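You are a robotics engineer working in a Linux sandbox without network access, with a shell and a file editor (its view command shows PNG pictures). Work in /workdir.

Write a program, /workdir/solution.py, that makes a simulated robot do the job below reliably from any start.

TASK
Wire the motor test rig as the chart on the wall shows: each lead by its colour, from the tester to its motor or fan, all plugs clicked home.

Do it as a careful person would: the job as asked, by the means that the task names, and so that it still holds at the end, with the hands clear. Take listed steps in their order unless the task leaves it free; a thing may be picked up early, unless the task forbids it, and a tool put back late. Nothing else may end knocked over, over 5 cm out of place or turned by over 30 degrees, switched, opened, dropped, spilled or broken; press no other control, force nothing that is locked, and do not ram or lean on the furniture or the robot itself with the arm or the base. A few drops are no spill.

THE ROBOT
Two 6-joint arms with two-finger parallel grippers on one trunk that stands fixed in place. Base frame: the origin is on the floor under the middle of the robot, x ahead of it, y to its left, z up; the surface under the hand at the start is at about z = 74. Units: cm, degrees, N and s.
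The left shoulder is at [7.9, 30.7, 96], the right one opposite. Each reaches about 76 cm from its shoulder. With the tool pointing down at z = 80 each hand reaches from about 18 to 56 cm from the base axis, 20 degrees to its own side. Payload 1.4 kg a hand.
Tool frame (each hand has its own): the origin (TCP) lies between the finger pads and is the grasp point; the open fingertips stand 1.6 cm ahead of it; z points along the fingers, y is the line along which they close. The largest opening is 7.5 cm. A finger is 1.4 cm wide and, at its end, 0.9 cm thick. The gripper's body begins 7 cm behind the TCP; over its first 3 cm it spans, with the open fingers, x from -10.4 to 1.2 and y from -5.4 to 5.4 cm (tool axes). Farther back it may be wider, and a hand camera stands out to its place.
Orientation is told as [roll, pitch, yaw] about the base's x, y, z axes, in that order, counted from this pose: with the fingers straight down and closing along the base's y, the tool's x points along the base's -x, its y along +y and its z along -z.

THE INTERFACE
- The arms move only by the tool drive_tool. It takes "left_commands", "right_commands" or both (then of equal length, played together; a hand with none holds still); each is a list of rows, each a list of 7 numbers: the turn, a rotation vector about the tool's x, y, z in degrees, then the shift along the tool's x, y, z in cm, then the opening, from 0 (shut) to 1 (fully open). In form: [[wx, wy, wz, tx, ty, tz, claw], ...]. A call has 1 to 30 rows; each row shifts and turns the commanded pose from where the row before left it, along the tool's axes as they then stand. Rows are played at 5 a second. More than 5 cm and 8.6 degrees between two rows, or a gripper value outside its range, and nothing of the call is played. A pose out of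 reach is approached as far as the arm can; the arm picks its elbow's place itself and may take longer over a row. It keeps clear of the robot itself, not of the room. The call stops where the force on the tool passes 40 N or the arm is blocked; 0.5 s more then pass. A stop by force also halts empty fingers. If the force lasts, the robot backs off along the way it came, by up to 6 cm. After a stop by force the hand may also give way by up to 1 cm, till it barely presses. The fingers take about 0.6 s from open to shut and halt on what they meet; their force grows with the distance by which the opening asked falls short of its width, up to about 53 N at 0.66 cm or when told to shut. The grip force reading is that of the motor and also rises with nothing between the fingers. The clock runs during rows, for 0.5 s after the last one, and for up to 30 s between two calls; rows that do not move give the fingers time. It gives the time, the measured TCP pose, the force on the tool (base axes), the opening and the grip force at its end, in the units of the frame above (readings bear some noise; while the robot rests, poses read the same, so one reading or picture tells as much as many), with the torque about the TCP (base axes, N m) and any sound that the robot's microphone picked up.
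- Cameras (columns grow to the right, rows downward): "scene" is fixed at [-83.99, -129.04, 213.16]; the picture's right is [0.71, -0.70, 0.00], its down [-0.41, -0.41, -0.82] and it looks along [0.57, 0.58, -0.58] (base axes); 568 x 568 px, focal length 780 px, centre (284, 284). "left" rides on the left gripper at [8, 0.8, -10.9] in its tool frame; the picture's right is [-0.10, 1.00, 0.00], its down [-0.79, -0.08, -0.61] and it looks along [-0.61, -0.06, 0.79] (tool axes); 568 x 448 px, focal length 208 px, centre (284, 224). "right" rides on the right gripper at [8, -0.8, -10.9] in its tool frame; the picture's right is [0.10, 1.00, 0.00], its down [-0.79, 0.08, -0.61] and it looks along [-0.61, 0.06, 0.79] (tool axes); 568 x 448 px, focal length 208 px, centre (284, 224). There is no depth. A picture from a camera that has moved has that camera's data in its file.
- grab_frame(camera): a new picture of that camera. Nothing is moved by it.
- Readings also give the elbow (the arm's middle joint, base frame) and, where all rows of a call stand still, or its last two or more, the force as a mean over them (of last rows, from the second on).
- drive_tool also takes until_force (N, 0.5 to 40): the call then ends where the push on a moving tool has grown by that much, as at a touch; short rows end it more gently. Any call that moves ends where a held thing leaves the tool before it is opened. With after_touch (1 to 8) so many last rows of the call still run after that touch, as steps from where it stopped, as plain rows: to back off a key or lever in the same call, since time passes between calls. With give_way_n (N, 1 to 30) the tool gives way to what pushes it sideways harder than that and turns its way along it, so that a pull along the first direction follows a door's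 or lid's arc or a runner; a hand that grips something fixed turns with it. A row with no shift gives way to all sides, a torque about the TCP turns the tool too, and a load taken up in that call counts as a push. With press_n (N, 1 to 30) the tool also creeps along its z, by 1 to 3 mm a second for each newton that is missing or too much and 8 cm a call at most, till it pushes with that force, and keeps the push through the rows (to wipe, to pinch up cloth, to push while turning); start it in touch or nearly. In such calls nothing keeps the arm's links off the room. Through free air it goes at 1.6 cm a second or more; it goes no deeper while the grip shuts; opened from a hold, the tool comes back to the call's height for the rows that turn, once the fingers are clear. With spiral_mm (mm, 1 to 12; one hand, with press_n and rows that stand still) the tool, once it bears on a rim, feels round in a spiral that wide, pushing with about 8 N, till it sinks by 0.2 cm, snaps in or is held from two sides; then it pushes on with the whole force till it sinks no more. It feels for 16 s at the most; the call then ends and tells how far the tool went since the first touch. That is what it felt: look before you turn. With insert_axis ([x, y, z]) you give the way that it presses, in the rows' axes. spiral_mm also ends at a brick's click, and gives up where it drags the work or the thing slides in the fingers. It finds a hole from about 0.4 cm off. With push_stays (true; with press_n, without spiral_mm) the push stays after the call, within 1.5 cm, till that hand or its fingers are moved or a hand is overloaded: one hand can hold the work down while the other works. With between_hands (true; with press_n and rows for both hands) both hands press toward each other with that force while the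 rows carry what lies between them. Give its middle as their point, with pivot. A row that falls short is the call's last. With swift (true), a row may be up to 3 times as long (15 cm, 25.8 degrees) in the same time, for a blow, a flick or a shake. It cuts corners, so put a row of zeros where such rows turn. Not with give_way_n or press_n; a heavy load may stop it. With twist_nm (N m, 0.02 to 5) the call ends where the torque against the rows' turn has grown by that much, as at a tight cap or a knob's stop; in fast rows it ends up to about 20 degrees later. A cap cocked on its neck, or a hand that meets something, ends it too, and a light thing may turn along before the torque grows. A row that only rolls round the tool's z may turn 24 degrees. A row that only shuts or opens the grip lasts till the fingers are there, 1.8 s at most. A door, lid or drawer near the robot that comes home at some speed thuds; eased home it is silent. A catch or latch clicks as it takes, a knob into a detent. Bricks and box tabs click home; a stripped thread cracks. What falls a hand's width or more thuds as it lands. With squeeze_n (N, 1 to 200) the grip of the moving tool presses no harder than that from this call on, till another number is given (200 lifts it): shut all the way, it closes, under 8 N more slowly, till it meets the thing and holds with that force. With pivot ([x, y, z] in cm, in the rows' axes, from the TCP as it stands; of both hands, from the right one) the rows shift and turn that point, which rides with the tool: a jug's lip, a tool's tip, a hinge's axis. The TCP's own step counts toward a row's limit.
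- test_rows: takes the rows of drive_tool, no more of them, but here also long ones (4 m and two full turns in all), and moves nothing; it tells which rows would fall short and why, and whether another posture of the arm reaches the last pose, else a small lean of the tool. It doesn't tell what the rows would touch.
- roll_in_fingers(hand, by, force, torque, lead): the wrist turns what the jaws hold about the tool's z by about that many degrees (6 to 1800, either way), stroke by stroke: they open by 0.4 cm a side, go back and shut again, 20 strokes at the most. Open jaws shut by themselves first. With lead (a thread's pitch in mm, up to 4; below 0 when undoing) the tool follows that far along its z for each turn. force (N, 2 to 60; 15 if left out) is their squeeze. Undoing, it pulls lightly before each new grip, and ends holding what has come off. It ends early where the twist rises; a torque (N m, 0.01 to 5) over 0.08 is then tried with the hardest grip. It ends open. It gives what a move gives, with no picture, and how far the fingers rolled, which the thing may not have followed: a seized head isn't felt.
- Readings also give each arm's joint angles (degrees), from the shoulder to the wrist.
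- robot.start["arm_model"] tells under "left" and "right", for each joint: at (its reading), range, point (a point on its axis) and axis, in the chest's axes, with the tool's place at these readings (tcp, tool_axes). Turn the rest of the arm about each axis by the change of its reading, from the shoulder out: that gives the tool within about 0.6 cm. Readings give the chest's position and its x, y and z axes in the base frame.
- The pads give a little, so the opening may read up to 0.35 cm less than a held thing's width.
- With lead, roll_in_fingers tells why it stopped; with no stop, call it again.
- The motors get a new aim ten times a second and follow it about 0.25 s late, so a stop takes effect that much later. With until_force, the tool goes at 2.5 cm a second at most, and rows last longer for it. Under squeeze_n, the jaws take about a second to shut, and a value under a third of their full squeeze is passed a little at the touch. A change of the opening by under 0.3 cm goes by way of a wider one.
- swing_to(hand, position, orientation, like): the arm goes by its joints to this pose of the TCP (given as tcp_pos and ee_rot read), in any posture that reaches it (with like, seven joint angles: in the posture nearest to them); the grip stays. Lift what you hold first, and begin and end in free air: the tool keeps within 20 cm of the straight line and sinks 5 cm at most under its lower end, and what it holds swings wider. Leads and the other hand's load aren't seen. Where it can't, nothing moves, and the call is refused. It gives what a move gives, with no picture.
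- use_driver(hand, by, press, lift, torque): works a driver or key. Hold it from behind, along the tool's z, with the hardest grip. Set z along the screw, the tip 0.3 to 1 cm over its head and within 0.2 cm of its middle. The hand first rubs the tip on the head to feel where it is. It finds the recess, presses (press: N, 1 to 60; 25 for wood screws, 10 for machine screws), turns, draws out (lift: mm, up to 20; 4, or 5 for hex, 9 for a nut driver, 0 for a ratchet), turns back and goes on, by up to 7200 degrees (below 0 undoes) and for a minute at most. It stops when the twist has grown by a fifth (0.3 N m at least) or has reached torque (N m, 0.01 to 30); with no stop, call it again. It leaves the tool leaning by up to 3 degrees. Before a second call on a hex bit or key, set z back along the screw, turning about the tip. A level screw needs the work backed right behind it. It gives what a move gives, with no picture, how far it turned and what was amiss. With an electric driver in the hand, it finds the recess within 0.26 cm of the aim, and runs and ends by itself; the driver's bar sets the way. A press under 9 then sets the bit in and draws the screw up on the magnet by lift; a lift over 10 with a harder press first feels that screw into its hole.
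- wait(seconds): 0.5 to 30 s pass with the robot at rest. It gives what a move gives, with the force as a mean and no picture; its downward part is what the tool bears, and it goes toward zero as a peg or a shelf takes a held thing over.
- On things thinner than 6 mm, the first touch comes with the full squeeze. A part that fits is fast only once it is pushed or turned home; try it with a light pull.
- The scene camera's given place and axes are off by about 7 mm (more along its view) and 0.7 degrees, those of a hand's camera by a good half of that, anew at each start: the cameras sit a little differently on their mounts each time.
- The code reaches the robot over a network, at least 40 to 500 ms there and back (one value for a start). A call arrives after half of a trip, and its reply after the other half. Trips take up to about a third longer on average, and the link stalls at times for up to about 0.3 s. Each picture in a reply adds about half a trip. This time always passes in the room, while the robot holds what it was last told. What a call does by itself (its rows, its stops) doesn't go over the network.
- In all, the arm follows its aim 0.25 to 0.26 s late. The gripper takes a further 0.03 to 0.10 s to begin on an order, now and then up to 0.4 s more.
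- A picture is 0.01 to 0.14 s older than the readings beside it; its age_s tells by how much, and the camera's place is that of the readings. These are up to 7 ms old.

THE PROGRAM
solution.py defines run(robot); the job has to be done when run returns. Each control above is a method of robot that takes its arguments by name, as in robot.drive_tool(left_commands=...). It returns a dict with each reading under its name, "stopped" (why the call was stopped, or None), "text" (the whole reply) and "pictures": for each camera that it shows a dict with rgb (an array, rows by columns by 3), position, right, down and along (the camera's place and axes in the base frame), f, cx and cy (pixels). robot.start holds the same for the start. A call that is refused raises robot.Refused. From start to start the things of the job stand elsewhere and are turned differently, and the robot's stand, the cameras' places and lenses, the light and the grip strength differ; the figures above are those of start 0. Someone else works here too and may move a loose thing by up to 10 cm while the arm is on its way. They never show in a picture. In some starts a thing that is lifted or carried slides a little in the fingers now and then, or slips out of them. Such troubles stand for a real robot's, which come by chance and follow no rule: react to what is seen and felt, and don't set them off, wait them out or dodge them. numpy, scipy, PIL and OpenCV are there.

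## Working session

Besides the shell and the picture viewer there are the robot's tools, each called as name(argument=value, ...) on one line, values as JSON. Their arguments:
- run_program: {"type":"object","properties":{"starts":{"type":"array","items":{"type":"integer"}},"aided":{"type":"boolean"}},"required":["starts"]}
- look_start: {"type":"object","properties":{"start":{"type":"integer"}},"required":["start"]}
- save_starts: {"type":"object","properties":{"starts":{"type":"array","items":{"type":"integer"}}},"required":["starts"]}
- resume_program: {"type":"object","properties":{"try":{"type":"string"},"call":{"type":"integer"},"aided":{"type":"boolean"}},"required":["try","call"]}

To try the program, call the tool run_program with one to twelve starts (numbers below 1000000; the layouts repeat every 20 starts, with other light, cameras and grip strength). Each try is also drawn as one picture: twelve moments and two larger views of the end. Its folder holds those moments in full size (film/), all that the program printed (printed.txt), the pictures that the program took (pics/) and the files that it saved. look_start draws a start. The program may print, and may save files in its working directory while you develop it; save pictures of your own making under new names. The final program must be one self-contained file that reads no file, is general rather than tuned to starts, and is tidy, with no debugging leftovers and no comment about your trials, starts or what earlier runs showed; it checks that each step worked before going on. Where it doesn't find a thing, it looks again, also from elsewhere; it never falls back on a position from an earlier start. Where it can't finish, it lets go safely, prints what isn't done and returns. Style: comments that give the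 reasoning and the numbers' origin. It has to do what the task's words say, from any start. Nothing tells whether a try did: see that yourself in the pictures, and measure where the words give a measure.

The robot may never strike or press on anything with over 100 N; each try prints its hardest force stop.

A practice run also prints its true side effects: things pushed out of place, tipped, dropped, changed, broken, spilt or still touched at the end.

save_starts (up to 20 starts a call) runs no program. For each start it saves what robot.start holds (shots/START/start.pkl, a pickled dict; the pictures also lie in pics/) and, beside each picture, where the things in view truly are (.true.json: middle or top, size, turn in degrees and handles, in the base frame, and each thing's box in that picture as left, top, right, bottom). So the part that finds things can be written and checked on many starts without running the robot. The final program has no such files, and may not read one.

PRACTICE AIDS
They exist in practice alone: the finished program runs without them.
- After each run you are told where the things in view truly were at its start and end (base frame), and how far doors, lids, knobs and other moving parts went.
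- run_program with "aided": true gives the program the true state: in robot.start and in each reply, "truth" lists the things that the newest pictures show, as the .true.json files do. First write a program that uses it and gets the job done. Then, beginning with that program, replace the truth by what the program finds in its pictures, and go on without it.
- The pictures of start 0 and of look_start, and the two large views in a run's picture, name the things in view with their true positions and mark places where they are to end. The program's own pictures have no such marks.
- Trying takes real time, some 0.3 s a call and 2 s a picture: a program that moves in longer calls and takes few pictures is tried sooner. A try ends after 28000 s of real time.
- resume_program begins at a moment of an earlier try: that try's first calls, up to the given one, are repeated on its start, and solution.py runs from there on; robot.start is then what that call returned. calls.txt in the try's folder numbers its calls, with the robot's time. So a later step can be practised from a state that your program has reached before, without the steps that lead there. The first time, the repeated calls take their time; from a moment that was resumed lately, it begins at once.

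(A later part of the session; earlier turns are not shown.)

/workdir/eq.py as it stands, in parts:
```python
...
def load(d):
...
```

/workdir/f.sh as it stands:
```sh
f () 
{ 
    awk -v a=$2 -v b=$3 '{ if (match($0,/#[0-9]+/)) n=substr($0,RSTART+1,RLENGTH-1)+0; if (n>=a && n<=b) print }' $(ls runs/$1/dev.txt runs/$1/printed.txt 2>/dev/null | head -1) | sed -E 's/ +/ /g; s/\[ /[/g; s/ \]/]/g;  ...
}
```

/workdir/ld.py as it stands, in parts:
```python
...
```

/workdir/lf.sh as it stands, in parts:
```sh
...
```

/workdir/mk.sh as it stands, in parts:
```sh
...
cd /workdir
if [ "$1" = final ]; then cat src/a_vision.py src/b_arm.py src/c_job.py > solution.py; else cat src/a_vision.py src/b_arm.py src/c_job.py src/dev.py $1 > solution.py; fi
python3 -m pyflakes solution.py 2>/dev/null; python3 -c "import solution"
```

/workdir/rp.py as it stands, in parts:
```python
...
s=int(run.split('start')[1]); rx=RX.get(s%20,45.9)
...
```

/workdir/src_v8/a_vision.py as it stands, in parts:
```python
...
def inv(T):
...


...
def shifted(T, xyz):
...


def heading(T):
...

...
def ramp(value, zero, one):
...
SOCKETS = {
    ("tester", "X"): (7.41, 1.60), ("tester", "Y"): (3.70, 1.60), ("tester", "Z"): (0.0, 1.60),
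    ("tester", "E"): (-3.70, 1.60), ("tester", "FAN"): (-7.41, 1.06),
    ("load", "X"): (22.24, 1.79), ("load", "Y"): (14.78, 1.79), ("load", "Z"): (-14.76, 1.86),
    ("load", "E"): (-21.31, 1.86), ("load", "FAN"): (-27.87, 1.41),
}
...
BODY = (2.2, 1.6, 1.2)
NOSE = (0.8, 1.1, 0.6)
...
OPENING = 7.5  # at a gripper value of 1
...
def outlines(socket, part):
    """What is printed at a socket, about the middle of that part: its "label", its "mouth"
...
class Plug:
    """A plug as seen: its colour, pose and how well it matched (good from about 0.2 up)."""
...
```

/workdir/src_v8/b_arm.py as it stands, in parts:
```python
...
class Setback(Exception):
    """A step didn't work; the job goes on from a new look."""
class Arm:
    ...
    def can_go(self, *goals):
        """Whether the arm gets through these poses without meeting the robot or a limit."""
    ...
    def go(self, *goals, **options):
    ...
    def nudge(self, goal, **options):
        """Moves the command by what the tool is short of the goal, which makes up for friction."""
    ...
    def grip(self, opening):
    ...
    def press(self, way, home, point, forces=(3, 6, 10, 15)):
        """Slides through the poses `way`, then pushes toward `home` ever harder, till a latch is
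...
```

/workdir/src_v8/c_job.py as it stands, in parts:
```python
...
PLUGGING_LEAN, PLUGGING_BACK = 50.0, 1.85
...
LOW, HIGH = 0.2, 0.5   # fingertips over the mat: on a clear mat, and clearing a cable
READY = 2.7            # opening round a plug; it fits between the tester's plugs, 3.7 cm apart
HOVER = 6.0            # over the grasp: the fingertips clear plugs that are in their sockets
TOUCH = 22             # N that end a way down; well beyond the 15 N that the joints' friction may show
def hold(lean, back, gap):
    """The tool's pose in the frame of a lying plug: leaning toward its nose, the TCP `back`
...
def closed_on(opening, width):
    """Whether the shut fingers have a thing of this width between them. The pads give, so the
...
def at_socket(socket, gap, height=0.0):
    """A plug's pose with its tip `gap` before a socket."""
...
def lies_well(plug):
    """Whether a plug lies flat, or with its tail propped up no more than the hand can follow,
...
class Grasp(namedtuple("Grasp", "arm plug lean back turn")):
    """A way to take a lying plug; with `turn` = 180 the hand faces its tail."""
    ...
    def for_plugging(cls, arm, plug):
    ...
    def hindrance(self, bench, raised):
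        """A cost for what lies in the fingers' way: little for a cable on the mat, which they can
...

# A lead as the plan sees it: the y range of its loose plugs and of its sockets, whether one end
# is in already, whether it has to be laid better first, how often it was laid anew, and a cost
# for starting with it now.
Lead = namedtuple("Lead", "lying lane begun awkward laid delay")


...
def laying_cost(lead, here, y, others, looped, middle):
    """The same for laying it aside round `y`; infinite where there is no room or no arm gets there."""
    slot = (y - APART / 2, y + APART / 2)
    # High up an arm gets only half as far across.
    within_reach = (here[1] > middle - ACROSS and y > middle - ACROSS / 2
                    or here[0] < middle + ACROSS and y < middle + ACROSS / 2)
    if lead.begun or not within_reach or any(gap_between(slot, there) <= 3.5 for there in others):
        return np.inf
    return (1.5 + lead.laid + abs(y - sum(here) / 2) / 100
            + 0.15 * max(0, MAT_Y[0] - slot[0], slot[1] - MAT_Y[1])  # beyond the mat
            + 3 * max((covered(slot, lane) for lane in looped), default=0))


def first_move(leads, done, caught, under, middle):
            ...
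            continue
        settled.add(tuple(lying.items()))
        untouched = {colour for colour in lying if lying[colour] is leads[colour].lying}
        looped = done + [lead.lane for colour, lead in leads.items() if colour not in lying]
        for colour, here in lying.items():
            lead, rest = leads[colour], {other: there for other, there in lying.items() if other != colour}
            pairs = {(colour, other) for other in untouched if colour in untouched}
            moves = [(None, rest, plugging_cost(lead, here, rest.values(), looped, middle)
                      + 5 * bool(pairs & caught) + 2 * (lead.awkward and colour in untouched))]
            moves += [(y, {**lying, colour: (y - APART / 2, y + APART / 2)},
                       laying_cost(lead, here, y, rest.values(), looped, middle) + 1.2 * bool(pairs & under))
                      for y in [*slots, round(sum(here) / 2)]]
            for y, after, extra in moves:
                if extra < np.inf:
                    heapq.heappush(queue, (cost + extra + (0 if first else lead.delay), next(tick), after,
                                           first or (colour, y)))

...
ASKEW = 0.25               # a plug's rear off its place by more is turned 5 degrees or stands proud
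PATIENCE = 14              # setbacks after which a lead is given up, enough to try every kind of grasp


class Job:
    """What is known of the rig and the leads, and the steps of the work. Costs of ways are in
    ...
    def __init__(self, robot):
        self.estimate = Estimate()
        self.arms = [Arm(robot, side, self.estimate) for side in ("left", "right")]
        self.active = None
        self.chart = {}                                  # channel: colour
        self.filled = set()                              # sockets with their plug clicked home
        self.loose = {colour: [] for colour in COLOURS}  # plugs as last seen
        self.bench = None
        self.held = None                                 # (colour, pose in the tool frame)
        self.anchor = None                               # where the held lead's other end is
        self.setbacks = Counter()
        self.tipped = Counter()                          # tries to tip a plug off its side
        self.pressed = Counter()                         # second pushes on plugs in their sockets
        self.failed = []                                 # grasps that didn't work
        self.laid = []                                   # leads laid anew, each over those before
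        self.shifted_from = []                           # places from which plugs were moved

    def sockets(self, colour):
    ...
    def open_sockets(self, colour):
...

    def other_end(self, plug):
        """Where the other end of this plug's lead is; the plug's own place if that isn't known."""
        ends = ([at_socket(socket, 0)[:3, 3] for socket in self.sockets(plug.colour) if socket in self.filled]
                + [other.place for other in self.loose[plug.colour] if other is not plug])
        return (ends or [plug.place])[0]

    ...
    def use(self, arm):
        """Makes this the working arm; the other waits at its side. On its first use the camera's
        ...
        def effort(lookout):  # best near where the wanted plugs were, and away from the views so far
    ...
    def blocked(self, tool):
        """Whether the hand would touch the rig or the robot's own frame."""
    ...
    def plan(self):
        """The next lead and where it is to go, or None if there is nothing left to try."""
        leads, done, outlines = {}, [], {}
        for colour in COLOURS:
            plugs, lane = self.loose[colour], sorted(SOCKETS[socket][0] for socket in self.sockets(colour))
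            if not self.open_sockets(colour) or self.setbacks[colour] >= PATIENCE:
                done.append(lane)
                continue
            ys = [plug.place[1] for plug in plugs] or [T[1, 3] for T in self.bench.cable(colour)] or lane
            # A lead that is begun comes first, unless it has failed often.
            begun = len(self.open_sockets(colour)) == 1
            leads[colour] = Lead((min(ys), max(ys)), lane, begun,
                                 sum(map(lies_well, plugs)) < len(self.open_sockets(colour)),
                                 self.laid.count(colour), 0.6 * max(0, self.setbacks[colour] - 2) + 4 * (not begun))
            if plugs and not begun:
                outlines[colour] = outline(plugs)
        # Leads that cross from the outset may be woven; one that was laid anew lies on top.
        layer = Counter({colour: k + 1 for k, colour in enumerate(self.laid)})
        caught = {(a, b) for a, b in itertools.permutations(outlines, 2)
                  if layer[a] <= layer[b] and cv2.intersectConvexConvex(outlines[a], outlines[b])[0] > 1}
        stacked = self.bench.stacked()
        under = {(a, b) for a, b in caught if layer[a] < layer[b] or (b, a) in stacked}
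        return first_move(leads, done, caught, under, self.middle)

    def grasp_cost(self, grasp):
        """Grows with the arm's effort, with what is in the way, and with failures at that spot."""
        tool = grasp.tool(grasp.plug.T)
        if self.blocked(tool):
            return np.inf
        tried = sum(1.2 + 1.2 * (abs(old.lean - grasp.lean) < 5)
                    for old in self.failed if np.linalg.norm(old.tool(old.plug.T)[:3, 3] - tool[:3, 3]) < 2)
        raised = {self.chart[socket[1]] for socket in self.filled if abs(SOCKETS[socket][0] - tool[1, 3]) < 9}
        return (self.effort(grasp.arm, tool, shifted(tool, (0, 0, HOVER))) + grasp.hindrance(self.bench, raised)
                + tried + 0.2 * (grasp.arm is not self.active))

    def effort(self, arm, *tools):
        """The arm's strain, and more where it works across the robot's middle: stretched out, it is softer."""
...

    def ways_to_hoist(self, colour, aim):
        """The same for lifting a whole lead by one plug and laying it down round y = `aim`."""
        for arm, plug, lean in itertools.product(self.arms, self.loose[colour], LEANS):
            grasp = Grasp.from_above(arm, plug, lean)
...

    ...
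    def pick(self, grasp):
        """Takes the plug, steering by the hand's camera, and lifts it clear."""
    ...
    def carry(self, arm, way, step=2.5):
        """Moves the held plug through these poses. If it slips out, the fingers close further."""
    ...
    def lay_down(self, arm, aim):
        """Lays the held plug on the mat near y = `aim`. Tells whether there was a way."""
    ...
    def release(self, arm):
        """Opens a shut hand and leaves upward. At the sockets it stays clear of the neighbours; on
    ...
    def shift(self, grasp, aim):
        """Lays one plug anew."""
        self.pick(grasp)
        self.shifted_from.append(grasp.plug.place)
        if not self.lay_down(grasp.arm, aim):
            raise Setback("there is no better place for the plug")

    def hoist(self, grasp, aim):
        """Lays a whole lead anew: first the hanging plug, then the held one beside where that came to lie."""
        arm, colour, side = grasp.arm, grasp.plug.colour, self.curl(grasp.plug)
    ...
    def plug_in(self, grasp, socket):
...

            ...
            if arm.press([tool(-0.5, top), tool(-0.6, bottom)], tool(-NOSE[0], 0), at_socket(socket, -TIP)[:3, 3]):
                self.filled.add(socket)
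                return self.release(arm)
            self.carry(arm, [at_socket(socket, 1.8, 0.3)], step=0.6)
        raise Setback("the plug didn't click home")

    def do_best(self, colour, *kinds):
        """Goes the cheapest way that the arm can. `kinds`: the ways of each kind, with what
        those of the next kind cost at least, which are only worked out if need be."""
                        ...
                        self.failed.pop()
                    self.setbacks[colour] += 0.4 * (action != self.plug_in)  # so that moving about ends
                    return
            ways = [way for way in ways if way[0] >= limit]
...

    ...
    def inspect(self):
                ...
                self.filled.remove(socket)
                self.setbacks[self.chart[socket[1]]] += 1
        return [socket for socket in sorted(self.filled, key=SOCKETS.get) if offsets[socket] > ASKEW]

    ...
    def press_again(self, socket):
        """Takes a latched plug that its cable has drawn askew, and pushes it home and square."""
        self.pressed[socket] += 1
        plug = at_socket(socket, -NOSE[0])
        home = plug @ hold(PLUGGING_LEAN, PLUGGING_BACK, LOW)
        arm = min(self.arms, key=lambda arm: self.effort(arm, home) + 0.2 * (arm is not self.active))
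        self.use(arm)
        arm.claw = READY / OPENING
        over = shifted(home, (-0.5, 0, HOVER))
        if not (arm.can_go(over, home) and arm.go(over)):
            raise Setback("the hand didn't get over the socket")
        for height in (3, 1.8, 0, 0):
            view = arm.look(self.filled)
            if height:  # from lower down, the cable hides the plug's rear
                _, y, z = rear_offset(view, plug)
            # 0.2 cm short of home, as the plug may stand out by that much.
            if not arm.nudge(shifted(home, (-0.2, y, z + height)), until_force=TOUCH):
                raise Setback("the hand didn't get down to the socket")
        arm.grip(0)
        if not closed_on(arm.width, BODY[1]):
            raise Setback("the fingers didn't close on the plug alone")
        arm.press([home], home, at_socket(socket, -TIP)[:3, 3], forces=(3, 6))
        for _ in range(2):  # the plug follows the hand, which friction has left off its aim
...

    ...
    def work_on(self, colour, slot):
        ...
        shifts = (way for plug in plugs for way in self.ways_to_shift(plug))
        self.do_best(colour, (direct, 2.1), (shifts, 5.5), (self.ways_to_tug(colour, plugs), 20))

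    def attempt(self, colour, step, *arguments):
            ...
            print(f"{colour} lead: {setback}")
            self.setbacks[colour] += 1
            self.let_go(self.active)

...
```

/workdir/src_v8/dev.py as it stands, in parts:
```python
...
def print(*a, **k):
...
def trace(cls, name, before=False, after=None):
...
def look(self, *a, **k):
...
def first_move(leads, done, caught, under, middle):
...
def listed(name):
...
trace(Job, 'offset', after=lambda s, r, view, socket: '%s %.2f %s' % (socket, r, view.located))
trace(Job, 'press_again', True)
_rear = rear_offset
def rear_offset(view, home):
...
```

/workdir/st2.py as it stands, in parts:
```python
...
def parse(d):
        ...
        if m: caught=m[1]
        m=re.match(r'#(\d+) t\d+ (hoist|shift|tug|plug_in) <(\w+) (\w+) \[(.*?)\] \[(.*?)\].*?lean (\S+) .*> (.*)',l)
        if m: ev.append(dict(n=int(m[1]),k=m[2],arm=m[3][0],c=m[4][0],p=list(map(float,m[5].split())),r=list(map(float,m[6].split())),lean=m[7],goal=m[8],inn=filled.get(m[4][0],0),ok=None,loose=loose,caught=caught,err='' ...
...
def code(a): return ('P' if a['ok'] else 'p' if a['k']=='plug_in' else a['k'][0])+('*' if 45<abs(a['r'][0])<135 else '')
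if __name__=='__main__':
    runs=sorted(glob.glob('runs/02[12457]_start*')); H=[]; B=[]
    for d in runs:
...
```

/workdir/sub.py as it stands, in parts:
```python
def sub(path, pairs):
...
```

View /workdir/view/a.png

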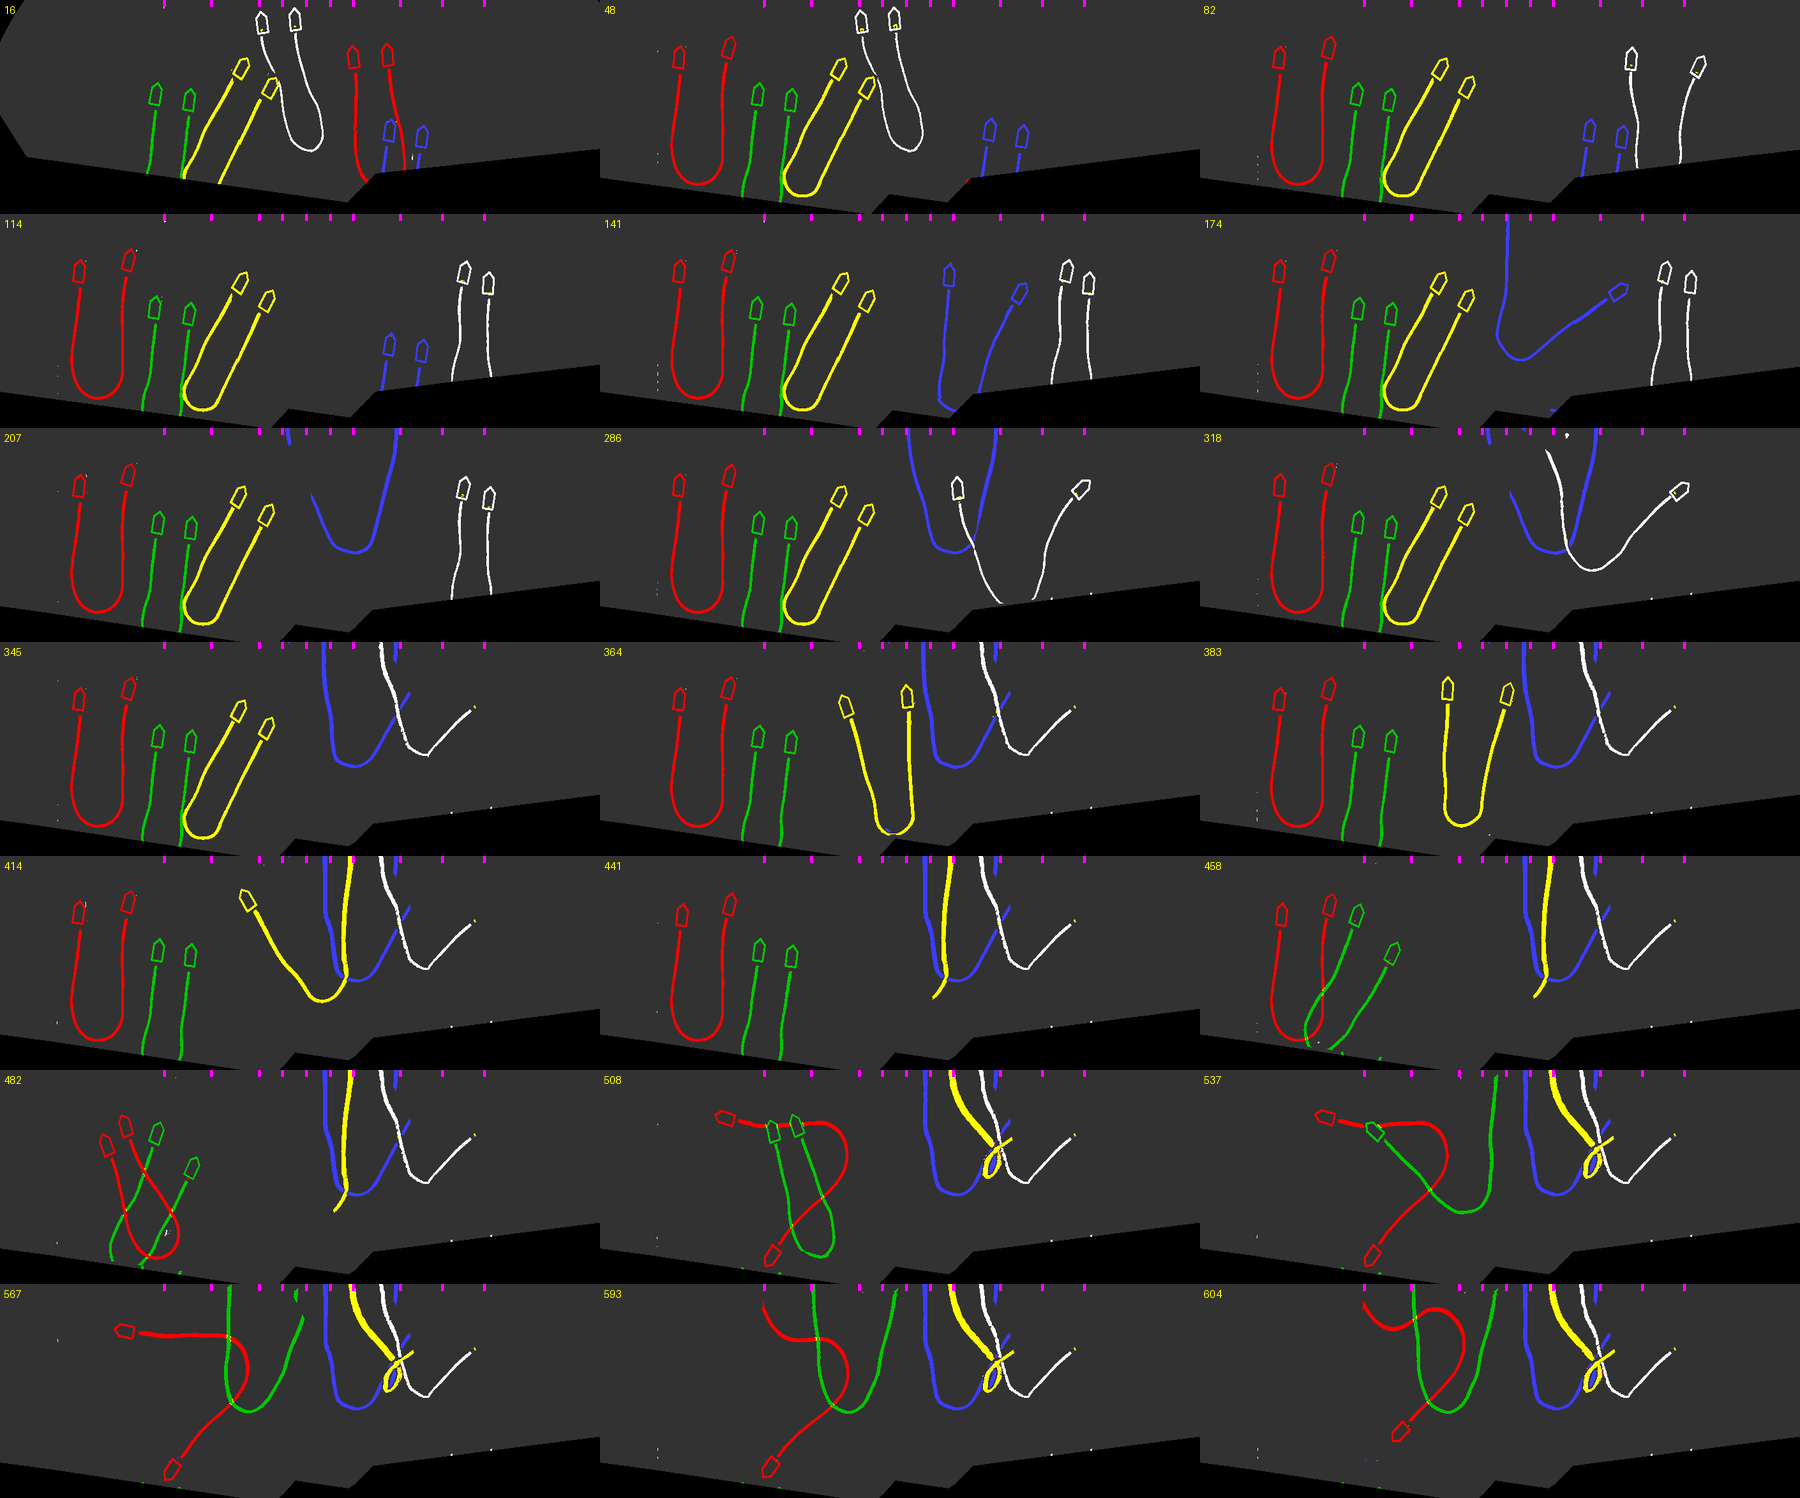

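```bash
cd /workdir && cat > st3.py <<'E'
from st2 import *
from collections import Counter
runs=sorted(glob.glob('runs/02[12457]_start*')); C=Counter(); D=Counter()
for d in runs:
    ev=parse(d); name=d[6:].replace('_start',' ')
    for i,e in enumerate(ev):
        if e['k']=='plug_in' and e['ok'] and e['inn']==0:
            C[''.join(code(a) for a in ev[i+1:] if a['k']!='survey' and a['c']==e['c'])[:14]]+=1
        if e['k']!='survey':
            nxt=next((s for s in ev[i+1:] if s['k']=='survey'),None)
            if not nxt: continue
            kind=e['k']+(' under' if re.search(r'\b'+e['c']+r'\w_',e['caught']) else ' caught' if re.search(r'\b'+e['c']+r'\w',e['caught']) else '')
            D[kind,'n']+=1
            for c,ps in e['loose'].items():
                if c!=e['c'] and len(ps)==2 and max(abs(p[2]) for p in ps)<60:
                    q=nxt['loose'].get(c,[])
                    if len(q)<2 or max(abs(p[2]) for p in q)>=60 or any(p[3] for p in q):
                        D[kind,'spoilt']+=1; print(name,e['n'],kind,e['c'],'spoilt',c,[p[:3] for p in q])
print(C.most_common()); print(sorted(D.items()))
E
python3 st3.py; cat force.py; cat rp.py | head -30
```

```text
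21 100 370 plug_in g spoilt r [(-11, 30, 72), (-1, 10, -26)]
21 101 396 plug_in g spoilt r [(-10, 33, -19), (-9, 40, -8)]
21 108 30 hoist caught b spoilt w [(-4, 4, -13), (-5, -1, 157)]
21 109 16 hoist caught b spoilt r [(-9, -13, 65), (-13, -10, 59)]
21 109 235 hoist caught g spoilt y [(-9, 11, -102), (-6, 10, -70)]
21 118 48 hoist caught r spoilt w [(-4, -3, 9), (-4, 2, 179)]
22 130 151 plug_in y spoilt r [(-11, 28, -27), (-9, 35, -13)]
22 133 16 hoist w spoilt b [(-18, -25, -32)]
22 133 378 plug_in y spoilt r [(-4, 5, 20), (-11, 13, 44)]
22 153 48 hoist under r spoilt b [(-15, -20, -28), (-18, -25, -31)]
22 153 83 hoist b spoilt w [(-11, -22, -127), (-14, -23, -111)]
24 202 44 hoist under r spoilt b [(-11, -16, -42)]
24 203 212 hoist w spoilt g [(-3, 17, 61), (-6, 21, 54)]
24 203 369 plug_in w spoilt g [(-3, 17, 60), (-6, 20, 53)]
24 214 176 plug_in b spoilt y [(-10, 11, 9), (-10, 6, 14)]
24 219 46 hoist caught r spoilt g [(-15, 18, -8), (-14, 24, -15)]
24 219 80 shift b spoilt g [(-15, 18, -8), (-14, 24, -12)]
24 219 227 hoist caught y spoilt g [(-15, 18, -8), (-14, 24, -12)]
24 219 253 plug_in y spoilt g [(-15, 18, -8), (-14, 24, -12)]
24 219 281 plug_in y spoilt g [(-15, 18, -8), (-14, 24, -12)]
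27 402 313 plug_in g spoilt r [(-9, 40, -8)]
27 403 322 plug_in y spoilt g [(-11, 12, 89), (-6, 11, 92)]
27 406 423 hoist caught g spoilt r [(-13, 22, -43), (-10, 24, -65)]
27 408 230 hoist r spoilt g [(-7, 41, -44)]
27 408 374 plug_in y spoilt g [(-7, 41, -44)]
27 408 446 plug_in r spoilt g [(-7, 41, -42)]
27 413 18 hoist w spoilt b [(-15, -20, -33)]
27 415 17 hoist r spoilt y [(-13, 12, 11), (-13, 6, 10)]
27 419 483 hoist under g spoilt r [(-7, 28, 75), (-26, 21, 144)]
27 426 802 tug w spoilt b [(-4, -24, -7), (-6, -18, 31)]
27 426 824 plug_in w spoilt b [(-5, -18, -36), (-2, -10, 22)]
27 426 860 tug y spoilt b [(-5, -18, -32), (-3, -11, 18)]
27 426 879 tug y spoilt b [(-5, -18, -32), (-3, -11, 22)]
27 426 890 hoist y spoilt b [(-5, -19, -26), (-3, -11, 20)]
27 426 917 hoist y spoilt b [(-5, -19, -30), (-3, -11, 21)]
[('P', 219), ('sP', 12), ('tP', 4), ('pP', 3), ('s*P', 2), ('spP', 2), ('stssts*tssstsP', 1), ('sssP', 1), ('pPtP', 1), ('Pttsps*pppstss', 1), ('PtP', 1), ('ppppsP', 1), ('s*s*s*s*s*s*ts', 1), ('tttPP', 1), ('tttsP', 1), ('tstPt', 1), ('PttPhPs*ps*tss', 1), ('PtthhPs*ttPtPt', 1), ('tPtsPP', 1)]
[(('hoist', 'n'), 125), (('hoist', 'spoilt'), 8), (('hoist caught', 'n'), 55), (('hoist caught', 'spoilt'), 7), (('hoist under', 'n'), 42), (('hoist under', 'spoilt'), 3), (('plug_in', 'n'), 504), (('plug_in', 'spoilt'), 13), (('shift', 'n'), 158), (('shift', 'spoilt'), 1), (('tug', 'n'), 65), (('tug', 'spoilt'), 3)]
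ASKEW = -1
_pa = Job.press_again
def _once(self, socket):
    try: _pa(self, socket)
    finally: self.pressed[socket] = 2
Job.press_again = _once
import sys,pickle,json
exec(open('ld.py').read())
run,yaw=sys.argv[1],float(sys.argv[2])
RX={0:50.9,1:50.9,2:50.9,4:50.9,8:50.9,9:50.9,11:50.9,14:50.9,16:50.9,18:50.9,13:40.9,17:40.9}
s=int(run.split('start')[1]); rx=RX.get(s%20,45.9)
Estimate.RIG_SPREAD=(6,6,.3,yaw)
class R: start=pickle.load(open(f'shots/{s%20}/start.pkl','rb'))
est=Estimate(); arms={side:Arm(R,side,est) for side in ('left','right')}
L=load(run); ang={}
out={'left':[],'right':[]}; corr=[]; nl=0
for k,(n,f,g) in enumerate(views(run)):
    a=arms[g['side']]; j=json.load(open(f[:-4]+'.json')); j['rgb']=np.array(Image.open(f).convert('RGB'))
    prev=[e for e in L if e['n']<n and a.side+'_joint angles' in e['r']][-1]; a.take(prev['r'])
    a.given_mount=inv(a.read)@a.camera_of(j) if not a.calibrated else a.given_mount; a.calibrated=True
    a.mount=g['mount']; a.picture=lambda:j
    v=a.look(g['filled'],g['held'],starts=[(dx,0,0,y) for y in (0,-5,5) for dx in (0,-4,4)] if k==0 else ((0,0,0,0),))
    nl+=v.located
    if v.located and k>8: corr.append(np.linalg.norm(to_step(inv(a.tool)@a.correction@a.tool)[:3]))
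    if v.located and a.tool[2,3]<8 and a.tool[0,2]>.5:
        t=apply(a.tool,(9.2,0,-12.1)); out[a.side].append(apply(est.rig,t)[0]-rx-t[0])
print(run,yaw,est.x[:4],'located',nl,'corr',np.percentile(corr,[50,90,100]).round(3),*[np.percentile(o,[2,98]) for o in out.values()],est.x[4:10],est.x[16:22])
```

```bash
cd /workdir && cat > ed7.py <<'E'
from sub import sub
sub('src/c_job.py', [
("""# A lead as the plan sees it: the y range of its loose plugs and of its sockets, whether one end
# is in already, whether it has to be laid better first, how often it was laid anew, and a cost
# for starting with it now.
Lead = namedtuple("Lead", "lying lane begun awkward laid delay")
""", """# A lead as the plan sees it: the y range of its loose plugs and of its sockets, whether one end
# is in already, whether it has to be laid better first, how often it was hoisted, and a cost
# for starting with it now.
Lead = namedtuple("Lead", "lying lane begun awkward hoisted delay")
"""),
("return (1.5 + lead.laid + abs", "return (1.5 + lead.hoisted + abs"),
("+ 5 * bool(pairs & caught) + 2 * (lead.awkward and colour in untouched))]", "+ 5 * bool(pairs & caught) + 5 * (lead.awkward and colour in untouched))]"),
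("""PATIENCE = 14              # setbacks after which a lead is given up, enough to try every kind of grasp
""", """STUCK = 2                  # setbacks in a row after which a lead is laid anew as a whole
PATIENCE = 20              # setbacks after which it is given up, enough to start over several times
"""),
("""        self.setbacks = Counter()
""", """        self.setbacks = Counter()
        self.fumbles = Counter()                         # setbacks since the lead last got on
        self.hoisted = Counter()
"""),
("""        self.laid = []                                   # leads laid anew, each over those before
""", """        self.layers = []                                 # leads laid down, each over those before
"""),
("""    def other_end(self, plug):
""", """    def note(self, colour, setback):
        self.setbacks[colour] += setback
        self.fumbles[colour] += setback

    def other_end(self, plug):
"""),
("""            # A lead that is begun comes first, unless it has failed often.
            begun = len(self.open_sockets(colour)) == 1
            leads[colour] = Lead((min(ys), max(ys)), lane, begun,
                                 sum(map(lies_well, plugs)) < len(self.open_sockets(colour)),
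                                 self.laid.count(colour), 0.6 * max(0, self.setbacks[colour] - 2) + 4 * (not begun))
""", """            # Turning a plug far toward the rig twists the cable, which then rolls the other plug over.
            tidy = sum(lies_well(plug) and abs(heading(plug.T)) < 60 for plug in plugs) == 2
            begun = len(self.open_sockets(colour)) == 1
            awkward = not begun and (not tidy or self.fumbles[colour] >= STUCK)
            # First comes a lead that is begun, then one that sprawls where others are to lie;
            # unless it has failed often.
            delay = (0 if begun else 2 if awkward else 4) + 0.6 * max(0, self.setbacks[colour] - 4)
            leads[colour] = Lead((min(ys), max(ys)), lane, begun, awkward, self.hoisted[colour], delay)
"""),
("""        # Leads that cross from the outset may be woven; one that was laid anew lies on top.
        layer = Counter({colour: k + 1 for k, colour in enumerate(self.laid)})
        caught = {(a, b) for a, b in itertools.permutations(outlines, 2)
                  if layer[a] <= layer[b] and cv2.intersectConvexConvex(outlines[a], outlines[b])[0] > 1}
        stacked = self.bench.stacked()
        under = {(a, b) for a, b in caught if layer[a] < layer[b] or (b, a) in stacked}
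        return first_move(leads, done, caught, under, self.middle)

    def grasp_cost(self, grasp):
        \"\"\"Grows with the arm's effort, with what is in the way, and with failures at that spot.\"\"\"
        tool = grasp.tool(grasp.plug.T)
        if self.blocked(tool):
            return np.inf
        tried = sum(1.2 + 1.2 * (abs(old.lean - grasp.lean) < 5)
                    for old in self.failed if np.linalg.norm(old.tool(old.plug.T)[:3, 3] - tool[:3, 3]) < 2)
        raised = {self.chart[socket[1]] for socket in self.filled if abs(SOCKETS[socket][0] - tool[1, 3]) < 9}
        return (self.effort(grasp.arm, tool, shifted(tool, (0, 0, HOVER))) + grasp.hindrance(self.bench, raised)
                + tried + 0.2 * (grasp.arm is not self.active))
""", """        # Leads that cross from the outset may be woven; one that was hoisted lies on top.
        layer, stacked = Counter({colour: k + 1 for k, colour in enumerate(self.layers)}), self.bench.stacked()
        crossing = {(a, b) for a, b in itertools.permutations(outlines, 2)
                    if cv2.intersectConvexConvex(outlines[a], outlines[b])[0] > 1}
        under = {(a, b) for a, b in crossing if layer[a] < layer[b] or (b, a) in stacked}
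        caught = under | {(a, b) for a, b in crossing if layer[a] == layer[b]}
        move = first_move(leads, done, caught, under, self.middle)
        if move and all(a != move[0] for a, _ in caught):  # beneath none, it stays on top wherever it goes
            self.layers.append(move[0])
        return move

    def grasp_cost(self, grasp):
        \"\"\"Grows with the arm's effort, with what is in the way, and with failures at that spot.\"\"\"
        tool = grasp.tool(grasp.plug.T)
        if self.blocked(tool):
            return np.inf
        raised = {self.chart[socket[1]] for socket in self.filled if abs(SOCKETS[socket][0] - tool[1, 3]) < 9}
        return (self.effort(grasp.arm, tool, shifted(tool, (0, 0, HOVER))) + grasp.hindrance(self.bench, raised)
                + self.tried(grasp) + 0.2 * (grasp.arm is not self.active))

    def tried(self, grasp):
        \"\"\"The cost for grasps that failed at the same spot; twice as much if they leant alike.\"\"\"
        return sum(1.2 + 1.2 * (abs(old.lean - grasp.lean) < 5) for old in self.failed
                   if np.linalg.norm((old.tool(old.plug.T) - grasp.tool(grasp.plug.T))[:3, 3]) < 2)
"""),
("""    def ways_to_hoist(self, colour, aim):
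""", """    def ways_to_unplug(self, colour):
        \"\"\"The same for starting over with a lead that is begun. That is dear, but the only cure for
        one that is twisted or wound round another, so it gets cheaper with each setback in a row.\"\"\"
        for arm, socket in itertools.product(self.arms, self.filled.intersection(self.sockets(colour))):
            grasp = Grasp.for_plugging(arm, Plug(colour, at_socket(socket, -NOSE[0]), 0))
            yield (1.5 + 6.5 * ramp(self.fumbles[colour], STUCK, 0) + self.tried(grasp)
                   + self.effort(arm, grasp.tool(grasp.plug.T)), grasp, self.unplug, socket)

    def ways_to_hoist(self, colour, aim):
"""),
("""        self.pick(grasp)
        self.laid.append(colour)
        way = [tool @ self.held[1] for tool in tools]
        self.carry(arm, way[:3], step=2)
""", """        self.pick(grasp)
        way = [tool @ self.held[1] for tool in tools]
        self.carry(arm, way[:3], step=2)
        self.layers.append(colour)
        self.hoisted[colour] += 1
        self.fumbles[colour] = 0
"""),
("""                self.filled.add(socket)
                return self.release(arm)
""", """                self.filled.add(socket)
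                self.fumbles[grasp.plug.colour] = 0
                return self.release(arm)
"""),
("""    def do_best(self, colour, *kinds):
""", """    def grip_seated(self, arm, socket):
        \"\"\"Closes the fingers on a plug in its socket. Gives the tool's pose with that plug home.\"\"\"
        plug = at_socket(socket, -NOSE[0])
        home = plug @ hold(PLUGGING_LEAN, PLUGGING_BACK, LOW)
        arm.claw = READY / OPENING
        over = shifted(home, (-0.5, 0, HOVER))
        if not (arm.can_go(over, home) and arm.go(over)):
            raise Setback("the hand didn't get over the socket")
        for height in (3, 1.8, 0, 0):
            view = arm.look(self.filled)
            if height:  # from lower down, the cable hides the plug's rear
                _, y, z = rear_offset(view, plug)
            # 0.2 cm short of home, as the plug may stand out by that much.
            if not arm.nudge(shifted(home, (-0.2, y, z + height)), until_force=TOUCH):
                raise Setback("the hand didn't get down to the socket")
        arm.grip(0)
        if not closed_on(arm.width, BODY[1]):
            raise Setback("the fingers didn't close on the plug alone")
        return home

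    def unplug(self, grasp, socket):
        \"\"\"Draws a plug straight out of its socket and lays it down, for the lead to be hoisted.\"\"\"
        arm, colour = grasp.arm, grasp.plug.colour
        self.failed.append(grasp)
        home = self.grip_seated(arm, socket)
        self.filled.remove(socket)
        self.held, self.anchor = (colour, inv(home) @ grasp.plug.T), self.other_end(grasp.plug)
        self.fumbles[colour] = STUCK
        self.carry(arm, [at_socket(socket, 4)], step=0.4)
        if not self.lay_down(arm, SOCKETS[socket][0]):
            raise Setback("there is no place for the plug")

    def do_best(self, colour, *kinds):
"""),
("""                    self.setbacks[colour] += 0.4 * (action != self.plug_in)  # so that moving about ends
""", """                    self.note(colour, 0.4 * (action != self.plug_in))  # so that moving about ends
"""),
("""                self.setbacks[self.chart[socket[1]]] += 1
""", """                self.note(self.chart[socket[1]], 1)
"""),
("""        self.pressed[socket] += 1
        plug = at_socket(socket, -NOSE[0])
        home = plug @ hold(PLUGGING_LEAN, PLUGGING_BACK, LOW)
        arm = min(self.arms, key=lambda arm: self.effort(arm, home) + 0.2 * (arm is not self.active))
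        self.use(arm)
        arm.claw = READY / OPENING
        over = shifted(home, (-0.5, 0, HOVER))
        if not (arm.can_go(over, home) and arm.go(over)):
            raise Setback("the hand didn't get over the socket")
        for height in (3, 1.8, 0, 0):
            view = arm.look(self.filled)
            if height:  # from lower down, the cable hides the plug's rear
                _, y, z = rear_offset(view, plug)
            # 0.2 cm short of home, as the plug may stand out by that much.
            if not arm.nudge(shifted(home, (-0.2, y, z + height)), until_force=TOUCH):
                raise Setback("the hand didn't get down to the socket")
        arm.grip(0)
        if not closed_on(arm.width, BODY[1]):
            raise Setback("the fingers didn't close on the plug alone")
        arm.press(""", """        self.pressed[socket] += 1
        plug = at_socket(socket, -NOSE[0])
        arm = min(self.arms, key=lambda arm: self.effort(arm, Grasp.for_plugging(arm, plug).tool(plug))
                  + 0.2 * (arm is not self.active))
        self.use(arm)
        home = self.grip_seated(arm, socket)
        arm.press("""),
("""        self.do_best(colour, (direct, 2.1), (shifts, 5.5),""", """        self.do_best(colour, ([*direct, *self.ways_to_unplug(colour)], 2.1), (shifts, 5.5),
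                    """),
("""            self.setbacks[colour] += 1
            self.let_go""", """            self.note(colour, 1)
            self.let_go"""),
])
sub('src/dev.py', [("trace(Job, 'press_again', True)", "trace(Job, 'press_again', True); trace(Job, 'unplug', True); listed('ways_to_unplug')")])
E
python3 ed7.py
cat > force2.py <<'E'
_wo = Job.work_on
ONCE = set()
def _work(self, colour, slot):
    if len(self.open_sockets(colour)) == 1 and colour not in ONCE:
        ONCE.add(colour); self.fumbles[colour] = 2
        return self.do_best(colour, (self.ways_to_unplug(colour), 20))
    return _wo(self, colour, slot)
Job.work_on = _work
E
./mk.sh force2.py; sed -i 's/(hoist|shift|tug|plug_in)/(hoist|shift|tug|plug_in|unplug)/' st.py st2.py
```

```text
(no output)
```

run_program(starts=[403,419], aided=true)

```text
start 403: the program ran to its end; ended at 1370 s after 896 calls; force stops 0; side effects: none; picture: runs/028_start403/film.png
truly, at the start (base frame, cm): red lead middle [24.9, -23.8, 74.3]; red plug middle [32.6, -16.0, 74.6], turned -58.0 degrees; red plug middle [35.3, -20.4, 74.6], turned -58.0 degrees; green lead middle [30.6, 7.8, 74.4]; green plug middle [39.5, 14.0, 74.6], turned -70.0 degrees; green plug middle [41.6, 9.1, 74.6], turned -69.0 degrees; blue lead middle [22.5, -34.5, 74.3]; blue plug middle [33.1, -31.7, 74.6], turned -89.0 degrees; blue plug middle [33.2, -36.9, 74.6], turned -89.0 degrees; yellow lead middle [30.7, 3.2, 74.4]; yellow plug middle [41.9, 2.0, 74.6], turned -109.0 degrees; yellow plug middle [39.3, -2.9, 74.6], turned -107.0 degrees; white lead middle [23.9, -7.1, 74.3]; white plug middle [34.7, -5.4, 74.6], turned -95.0 degrees; white plug middle [34.2, -10.6, 74.6], turned -95.0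 degrees
truly, at the end (base frame, cm): red lead middle [34.8, 6.2, 76.6]; red plug middle [44.8, 13.5, 78.2], turned -90.0 degrees; red plug middle [44.8, -1.3, 78.1], turned -92.0 degrees; green lead middle [34.6, 0.4, 76.1]; green plug middle [44.8, 6.0, 78.0], turned -90.0 degrees; green plug middle [44.8, -5.1, 78.0], turned -90.0 degrees; blue lead middle [36.3, -16.1, 76.1]; blue plug middle [44.8, -23.4, 78.1], turned -93.0 degrees; blue plug middle [44.8, -8.9, 78.0], turned -85.0 degrees; yellow lead middle [36.4, -21.0, 76.7]; yellow plug middle [44.8, -12.5, 78.1], turned -89.0 degrees; white lead middle [35.5, -26.3, 76.2]; white plug middle [44.7, -16.2, 78.1], turned -88.0 degrees; white plug middle [44.8, -36.5, 78.1], turned -91.0 degrees; folded orange t-shirt middle [14.0, -66.6, 77.1], turned -89.0 degrees; folded orange t-shirt middle [14.3, -66.2, 75.0], turned -91.0 degrees
All ten plugs are clicked home.
rig [45.17 -9.45 78.38 -1.08] real 1878 cpu 80

start 419: the program ran to its end; ended at 1217 s after 877 calls; force stops 0; side effects: none; picture: runs/028_start419/film.png
truly, at the start (base frame, cm): red lead middle [26.9, -10.1, 74.4]; red plug middle [37.1, -6.3, 74.6], turned -84.0 degrees; red plug middle [37.7, -11.4, 74.6], turned -84.0 degrees; green lead middle [21.0, 23.4, 74.3]; green plug middle [31.9, 24.4, 74.6], turned -99.0 degrees; green plug middle [31.1, 19.3, 74.6], turned -99.0 degrees; blue lead middle [16.2, -12.5, 74.2]; blue plug middle [27.1, -11.8, 74.6], turned -100.0 degrees; blue plug middle [26.3, -16.9, 74.6], turned -100.0 degrees; yellow lead middle [25.4, 14.9, 74.3]; yellow plug middle [35.9, 11.7, 74.6], turned -121.0 degrees; yellow plug middle [33.2, 7.2, 74.6], turned -121.0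 degrees; white lead middle [32.2, 2.9, 74.3]; white plug middle [42.1, 8.2, 74.6], turned -85.0 degrees; white plug middle [42.6, 3.0, 74.6], turned -85.0 degrees
truly, at the end (base frame, cm): red lead middle [34.9, 15.9, 76.1]; red plug middle [44.8, 23.5, 78.0], turned -90.0 degrees; red plug middle [44.8, 8.6, 78.0], turned -90.0 degrees; green lead middle [34.6, 10.5, 76.2]; green plug middle [44.8, 16.0, 78.1], turned -88.0 degrees; green plug middle [44.7, 4.9, 78.1], turned -91.0 degrees; blue lead middle [34.8, -6.2, 75.9]; blue plug middle [44.8, 1.1, 78.0], turned -87.0 degrees; blue plug middle [44.8, -13.4, 78.0], turned -93.0 degrees; yellow lead middle [36.4, -11.1, 76.8]; yellow plug middle [44.9, -20.0, 78.0], turned -90.0 degrees; yellow plug middle [44.8, -2.5, 78.0], turned -89.0 degrees; white lead middle [35.6, -16.8, 75.9]; white plug middle [44.8, -6.2, 77.9], turned -89.0 degrees; white plug middle [44.7, -26.4, 78.1], turned -92.0 degrees; folded orange t-shirt middle [14.1, -56.6, 77.1], turned -89.0 degrees
All ten plugs are clicked home.
rig [45.37  1.89 78.3   1.13] real 1766 cpu 83
```

```bash
cd /workdir; python3 st.py 028; ./lf.sh 028_start403 100 | cut -c1-170; . ./f.sh; grep -n "unplug <" runs/028_start403/dev.txt | head -2
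```

```text
028 403 31 r:hhPuhPP
028 419 31 g:ssPuhPP

PLAN ('red', -9) caught gy_ yg awkward 0s
  #13 hoist <right red [-13 -7 -3] [-1 -0 31] l 20> -9
PLAN ('blue', -36) caught gy_ wr_ yg awkward 0s
  #41 hoist <right blue [-12 -23 -3] [-0 -0 1 ] l 20> -36
PLAN ('red', 31) caught gy wr_ yg awkward 0s
  #73 hoist <left red [-10 -12 -3 ] [1 0 -27] l 40> 31
PLAN ('white', None) caught gy_ yg awkward 0s
  #103 shift <right white [-11 -1 -3] [-1 -2 -4] l 20> -7
PLAN ('white', None) caught gy yg awkward 0s
  #128 plug_in <right white [-10 3 -3] [-1 -1 31] l 50> ('tester', 'FAN') OK
PLAN ('white', None) caught gy yg awkward 0s
  #161 unplug <right white [-1 -7 0 ] [0 0 0] l 50> ('tester', 'FAN') { #173 heard: pop}
PLAN ('white', -23) caught gy_ yg awkward w 0s
  #190 hoist <right white [-8 -6 -3] [-1 -1 -0] l 40> -23
PLAN ('blue', None) caught gy_ yg awkward 0s
  #221 plug_in <right blue [-8 -31 -3] [-2 -0 -15] l 50> ('load', 'Z') OK
PLAN ('blue', None) caught gy_ yg awkward 0s
  #256 unplug <right blue [-1 -14 0 ] [0 0 0] l 50> ('load', 'Z') { #268 heard: pop}
PLAN ('blue', -36) caught gy_ wb_ yg awkward b 0s
  #285 hoist <right blue [-8 -14 -3] [-1 -1 12] l 40> -36
PLAN ('blue', None) caught gy yg awkward 0s
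  #318 plug_in <right blue [-7 -31 -3 ] [-0 1 -12] l 50> ('load', 'Z') OK
PLAN ('blue', None) caught gy yg_ awkward 0s
  #352 plug_in <right blue [-9 -34 -3] [-0 -0 -62] l 50> ('tester', 'Z') OK
PLAN ('white', None) caught gy_ yg awkward 0s
  #384 plug_in <right white [-8 -19 -3] [-1 -1 -7 ] l 50> ('tester', 'FAN') OK
PLAN ('white', None) caught gy_ yg awkward 0s
  #415 plug_in <right white [-8 -23 -3] [-0 -0 -40] l 50> ('load', 'FAN') OK
PLAN ('yellow', 8) caught gy_ yg awkward 0s
  #442 hoist <left yellow [-6 5 -3] [3 -0 -15] l 40> 8
PLAN ('green', 17) caught gy_ awkward g 0s
  #468 shift <left green [-7 18 -3] [-1 -0 48] l 20> 18
PLAN ('yellow', None) caught gy_ awkward 0s
  #488 plug_in <right yellow [-8 2 -3] [-0 -0 27 ] l 50> ('tester', 'E') OK
PLAN ('yellow', None) caught awkward 0s
  #517 unplug <right yellow [-1 -3 0 ] [0 0 0] l 50> ('tester', 'E') { #529 heard: pop}
PLAN ('yellow', 8) caught gy_ awkward y 0s
  #541 hoist <left yellow [-8 8 -3] [-1 0 19] l 40> 8
PLAN ('yellow', None) caught gy_ awkward 0s
  #568 plug_in <right yellow [-8 5 -3] [-1 4 -14] l 50> ('tester', 'E') OK
PLAN ('yellow', None) caught awkward 0s
  #599 plug_in <right yellow [-5 8 -3] [-3 1 23] l 50> ('load', 'E') OK
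PLAN ('green', None) caught awkward 0s
  #625 plug_in <left green [-10 13 -3] [-1 -0 24] l 50> ('load', 'Y') OK
PLAN ('green', None) caught awkward 0s
  #651 unplug <left green [-1 14 0 ] [0 0 0] l 50> ('load', 'Y') { #663 heard: pop}
PLAN ('green', 12) caught awkward g 0s
  #672 hoist <left green [-5 10 -3] [-1 -0 7] l 40> 12
PLAN ('green', None) caught awkward 0s
  #698 plug_in <left green [-10 14 -3] [-1 -0 21] l 50> ('load', 'Y') OK
PLAN ('green', None) caught awkward 0s
  #725 plug_in <left green [-6 7 -3] [-0 -0 -12] l 50> ('tester', 'Y') OK
PLAN ('red', None) caught awkward 0s
  #750 plug_in <left red [-8 27 -3] [-1 0 13] l 50> ('tester', 'X') OK
PLAN ('red', None) caught awkward 0s
  #775 unplug <left red [-1 7 0 ] [0 0 0] l 50> ('tester', 'X') { #787 heard: pop}
PLAN ('red', 23) caught awkward r 0s
  #798 hoist <left red [-8 8 -3] [-0 0 -1] l 40> 23
PLAN ('red', None) caught awkward 0s
  #822 plug_in <left red [-8 18 -3] [-1 1 18] l 50> ('tester', 'X') OK
PLAN ('red', None) caught awkward 0s
  #851 plug_in <left red [-9 25 -3 ] [-2 -0 46 ] l 50> ('load', 'X') no OK
PLAN None caught awkward 0s
  #887 inspect
77:#161 t252 unplug <right white [-1.1  -7.41  0.  ] [0. 0. 0.] s0.00 lean 50.0 back 1.9 turn 0> ('tester', 'FAN')
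113:#256 t402 unplug <right blue [ -1.1  -14.76   0.  ] [0. 0. 0.] s0.00 lean 50.0 back 1.9 turn 0> ('load', 'Z')
```

```bash
cd /workdir && . ./f.sh; f 028_start403 161 190; cat fp.py; python3 - <<'E'
import pickle,numpy as np,glob,re
for d in glob.glob('runs/028*'):
    L=pickle.load(open(d+'/log.pkl','rb'))
    for i,e in enumerate(L):
        if 'pop' in str(e['r'].get('heard')):
            s='left' if 'left_commands' in e['kw'] else 'right'
            print(e['n'],s,[ (x['r'].get(s+'_width'),x['r'].get(s+'_wrist_force')) for x in L[i-1:i+1]], e['r']['heard'], e['r'].get('stopped'))
E
```

```text
#161 t252 unplug <right white [-1.1 -7.41 0.] [0. 0. 0.] s0.00 lean 50.0 back 1.9 turn 0> ('tester', 'FAN')
 #164 rear [-0.05 -0.01 -0.09] tool [-1.53 -7.56 5.68] [-0.4 1.2 0.6] eye [-16.34 -7.99 8.05]
 #166 rear [-0.04 -0.01 -0.1] tool [-1.15 -7.58 3.05] [-0. -0.1 -0.3] eye [-16.01 -7.77 5.1]
 #173 heard: pop
 #174 arc -> top 6 end [-8.8 -6.6 -3.24] [-0.1 0.2 0.]
 #188 survey -> 4 views r(-8,28,13 s0.6) r(-12,32,12 s0.6) g(-4,18,22 s0.6) g(-6,23,19 s0.5) b(-9,-31,-15 s0.6) b(-11,-36,-16 s0.6) y(-7,6,-16 s0.6) y(-4,11,-19 s0.6) w(-6,-10,13 s0.6) w(-9,
 #188 plan -> ('white', -23) caught gy_ yg awkward w 0s
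 ways hoist 0.2 r y-7 l40 | 0.4 r y-7 l20 | 0.5 r y-10 l40 
 ways unplug 
#190 t290 hoist <right white [-8.51 -6.6 -3.72] [-1.4 -1. -0.2] s0.55 lean 40 back 0.9 turn 0> -23
import glob,json,os,sys
from PIL import Image, ImageDraw
run,lo,hi=sys.argv[1],int(sys.argv[2]),int(sys.argv[3])
calls=[int(l.split()[0]) for l in open(f'/workdir/runs/{run}/calls.txt') if 'grab_frame' in l]
fs=[f for f in sorted(glob.glob(f'/workdir/runs/{run}/pics/*.png'),key=lambda f:int(os.path.basename(f).split('_')[0])) if not os.path.basename(f).startswith('000')]
print(len(calls),len(fs))
sel=[(n,f) for n,f in zip(calls,fs) if lo<=n<=hi]
for n,f in sel: print(n,os.path.basename(f), json.load(open(f[:-4]+'.json'))['position'])
sel=sel[-12:]
im=Image.new('RGB',(568*3,448*((len(sel)+2)//3)))
for k,(n,f) in enumerate(sel):
    a=Image.open(f).convert('RGB').rotate(180); ImageDraw.Draw(a).text((5,5),f'call {n}',fill=(255,0,0)); im.paste(a,(568*(k%3),448*(k//3)))
im.save('/workdir/view/a.png')
173 right [(1.47, [-0.3, 0.9, 0.4]), (1.46, [1.8, 0.4, -0.7])] pop None
268 right [(1.49, [-1.1, -0.3, 0.4]), (1.49, [1.5, 0.0, 1.1])] pop None
529 right [(1.47, [-0.3, -0.1, 0.3]), (1.47, [2.4, 0.9, 0.2])] pop None
663 left [(1.45, [0.0, -0.2, 0.8]), (1.45, [3.2, -2.3, -2.2])] pop None
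787 left [(1.48, [0.7, -1.4, 1.2]), (1.48, [-0.3, 0.2, -1.1])] pop None
165 left [(1.47, [-0.5, 0.4, 0.4]), (1.47, [0.5, -0.2, -0.3])] pop None
324 right [(1.48, [-2.4, -1.8, 1.8]), (1.48, [1.1, 1.7, 0.6])] pop None
498 left [(1.46, [1.6, -2.2, 0.7]), (1.46, [0.3, -0.2, 0.8])] pop None
664 left [(1.46, [0.8, -0.3, 0.1]), (1.46, [0.9, -1.3, 0.6])] pop None
789 left [(1.42, [0.5, 0.3, -0.2]), (1.42, [1.3, -0.6, 0.0])] pop None
```

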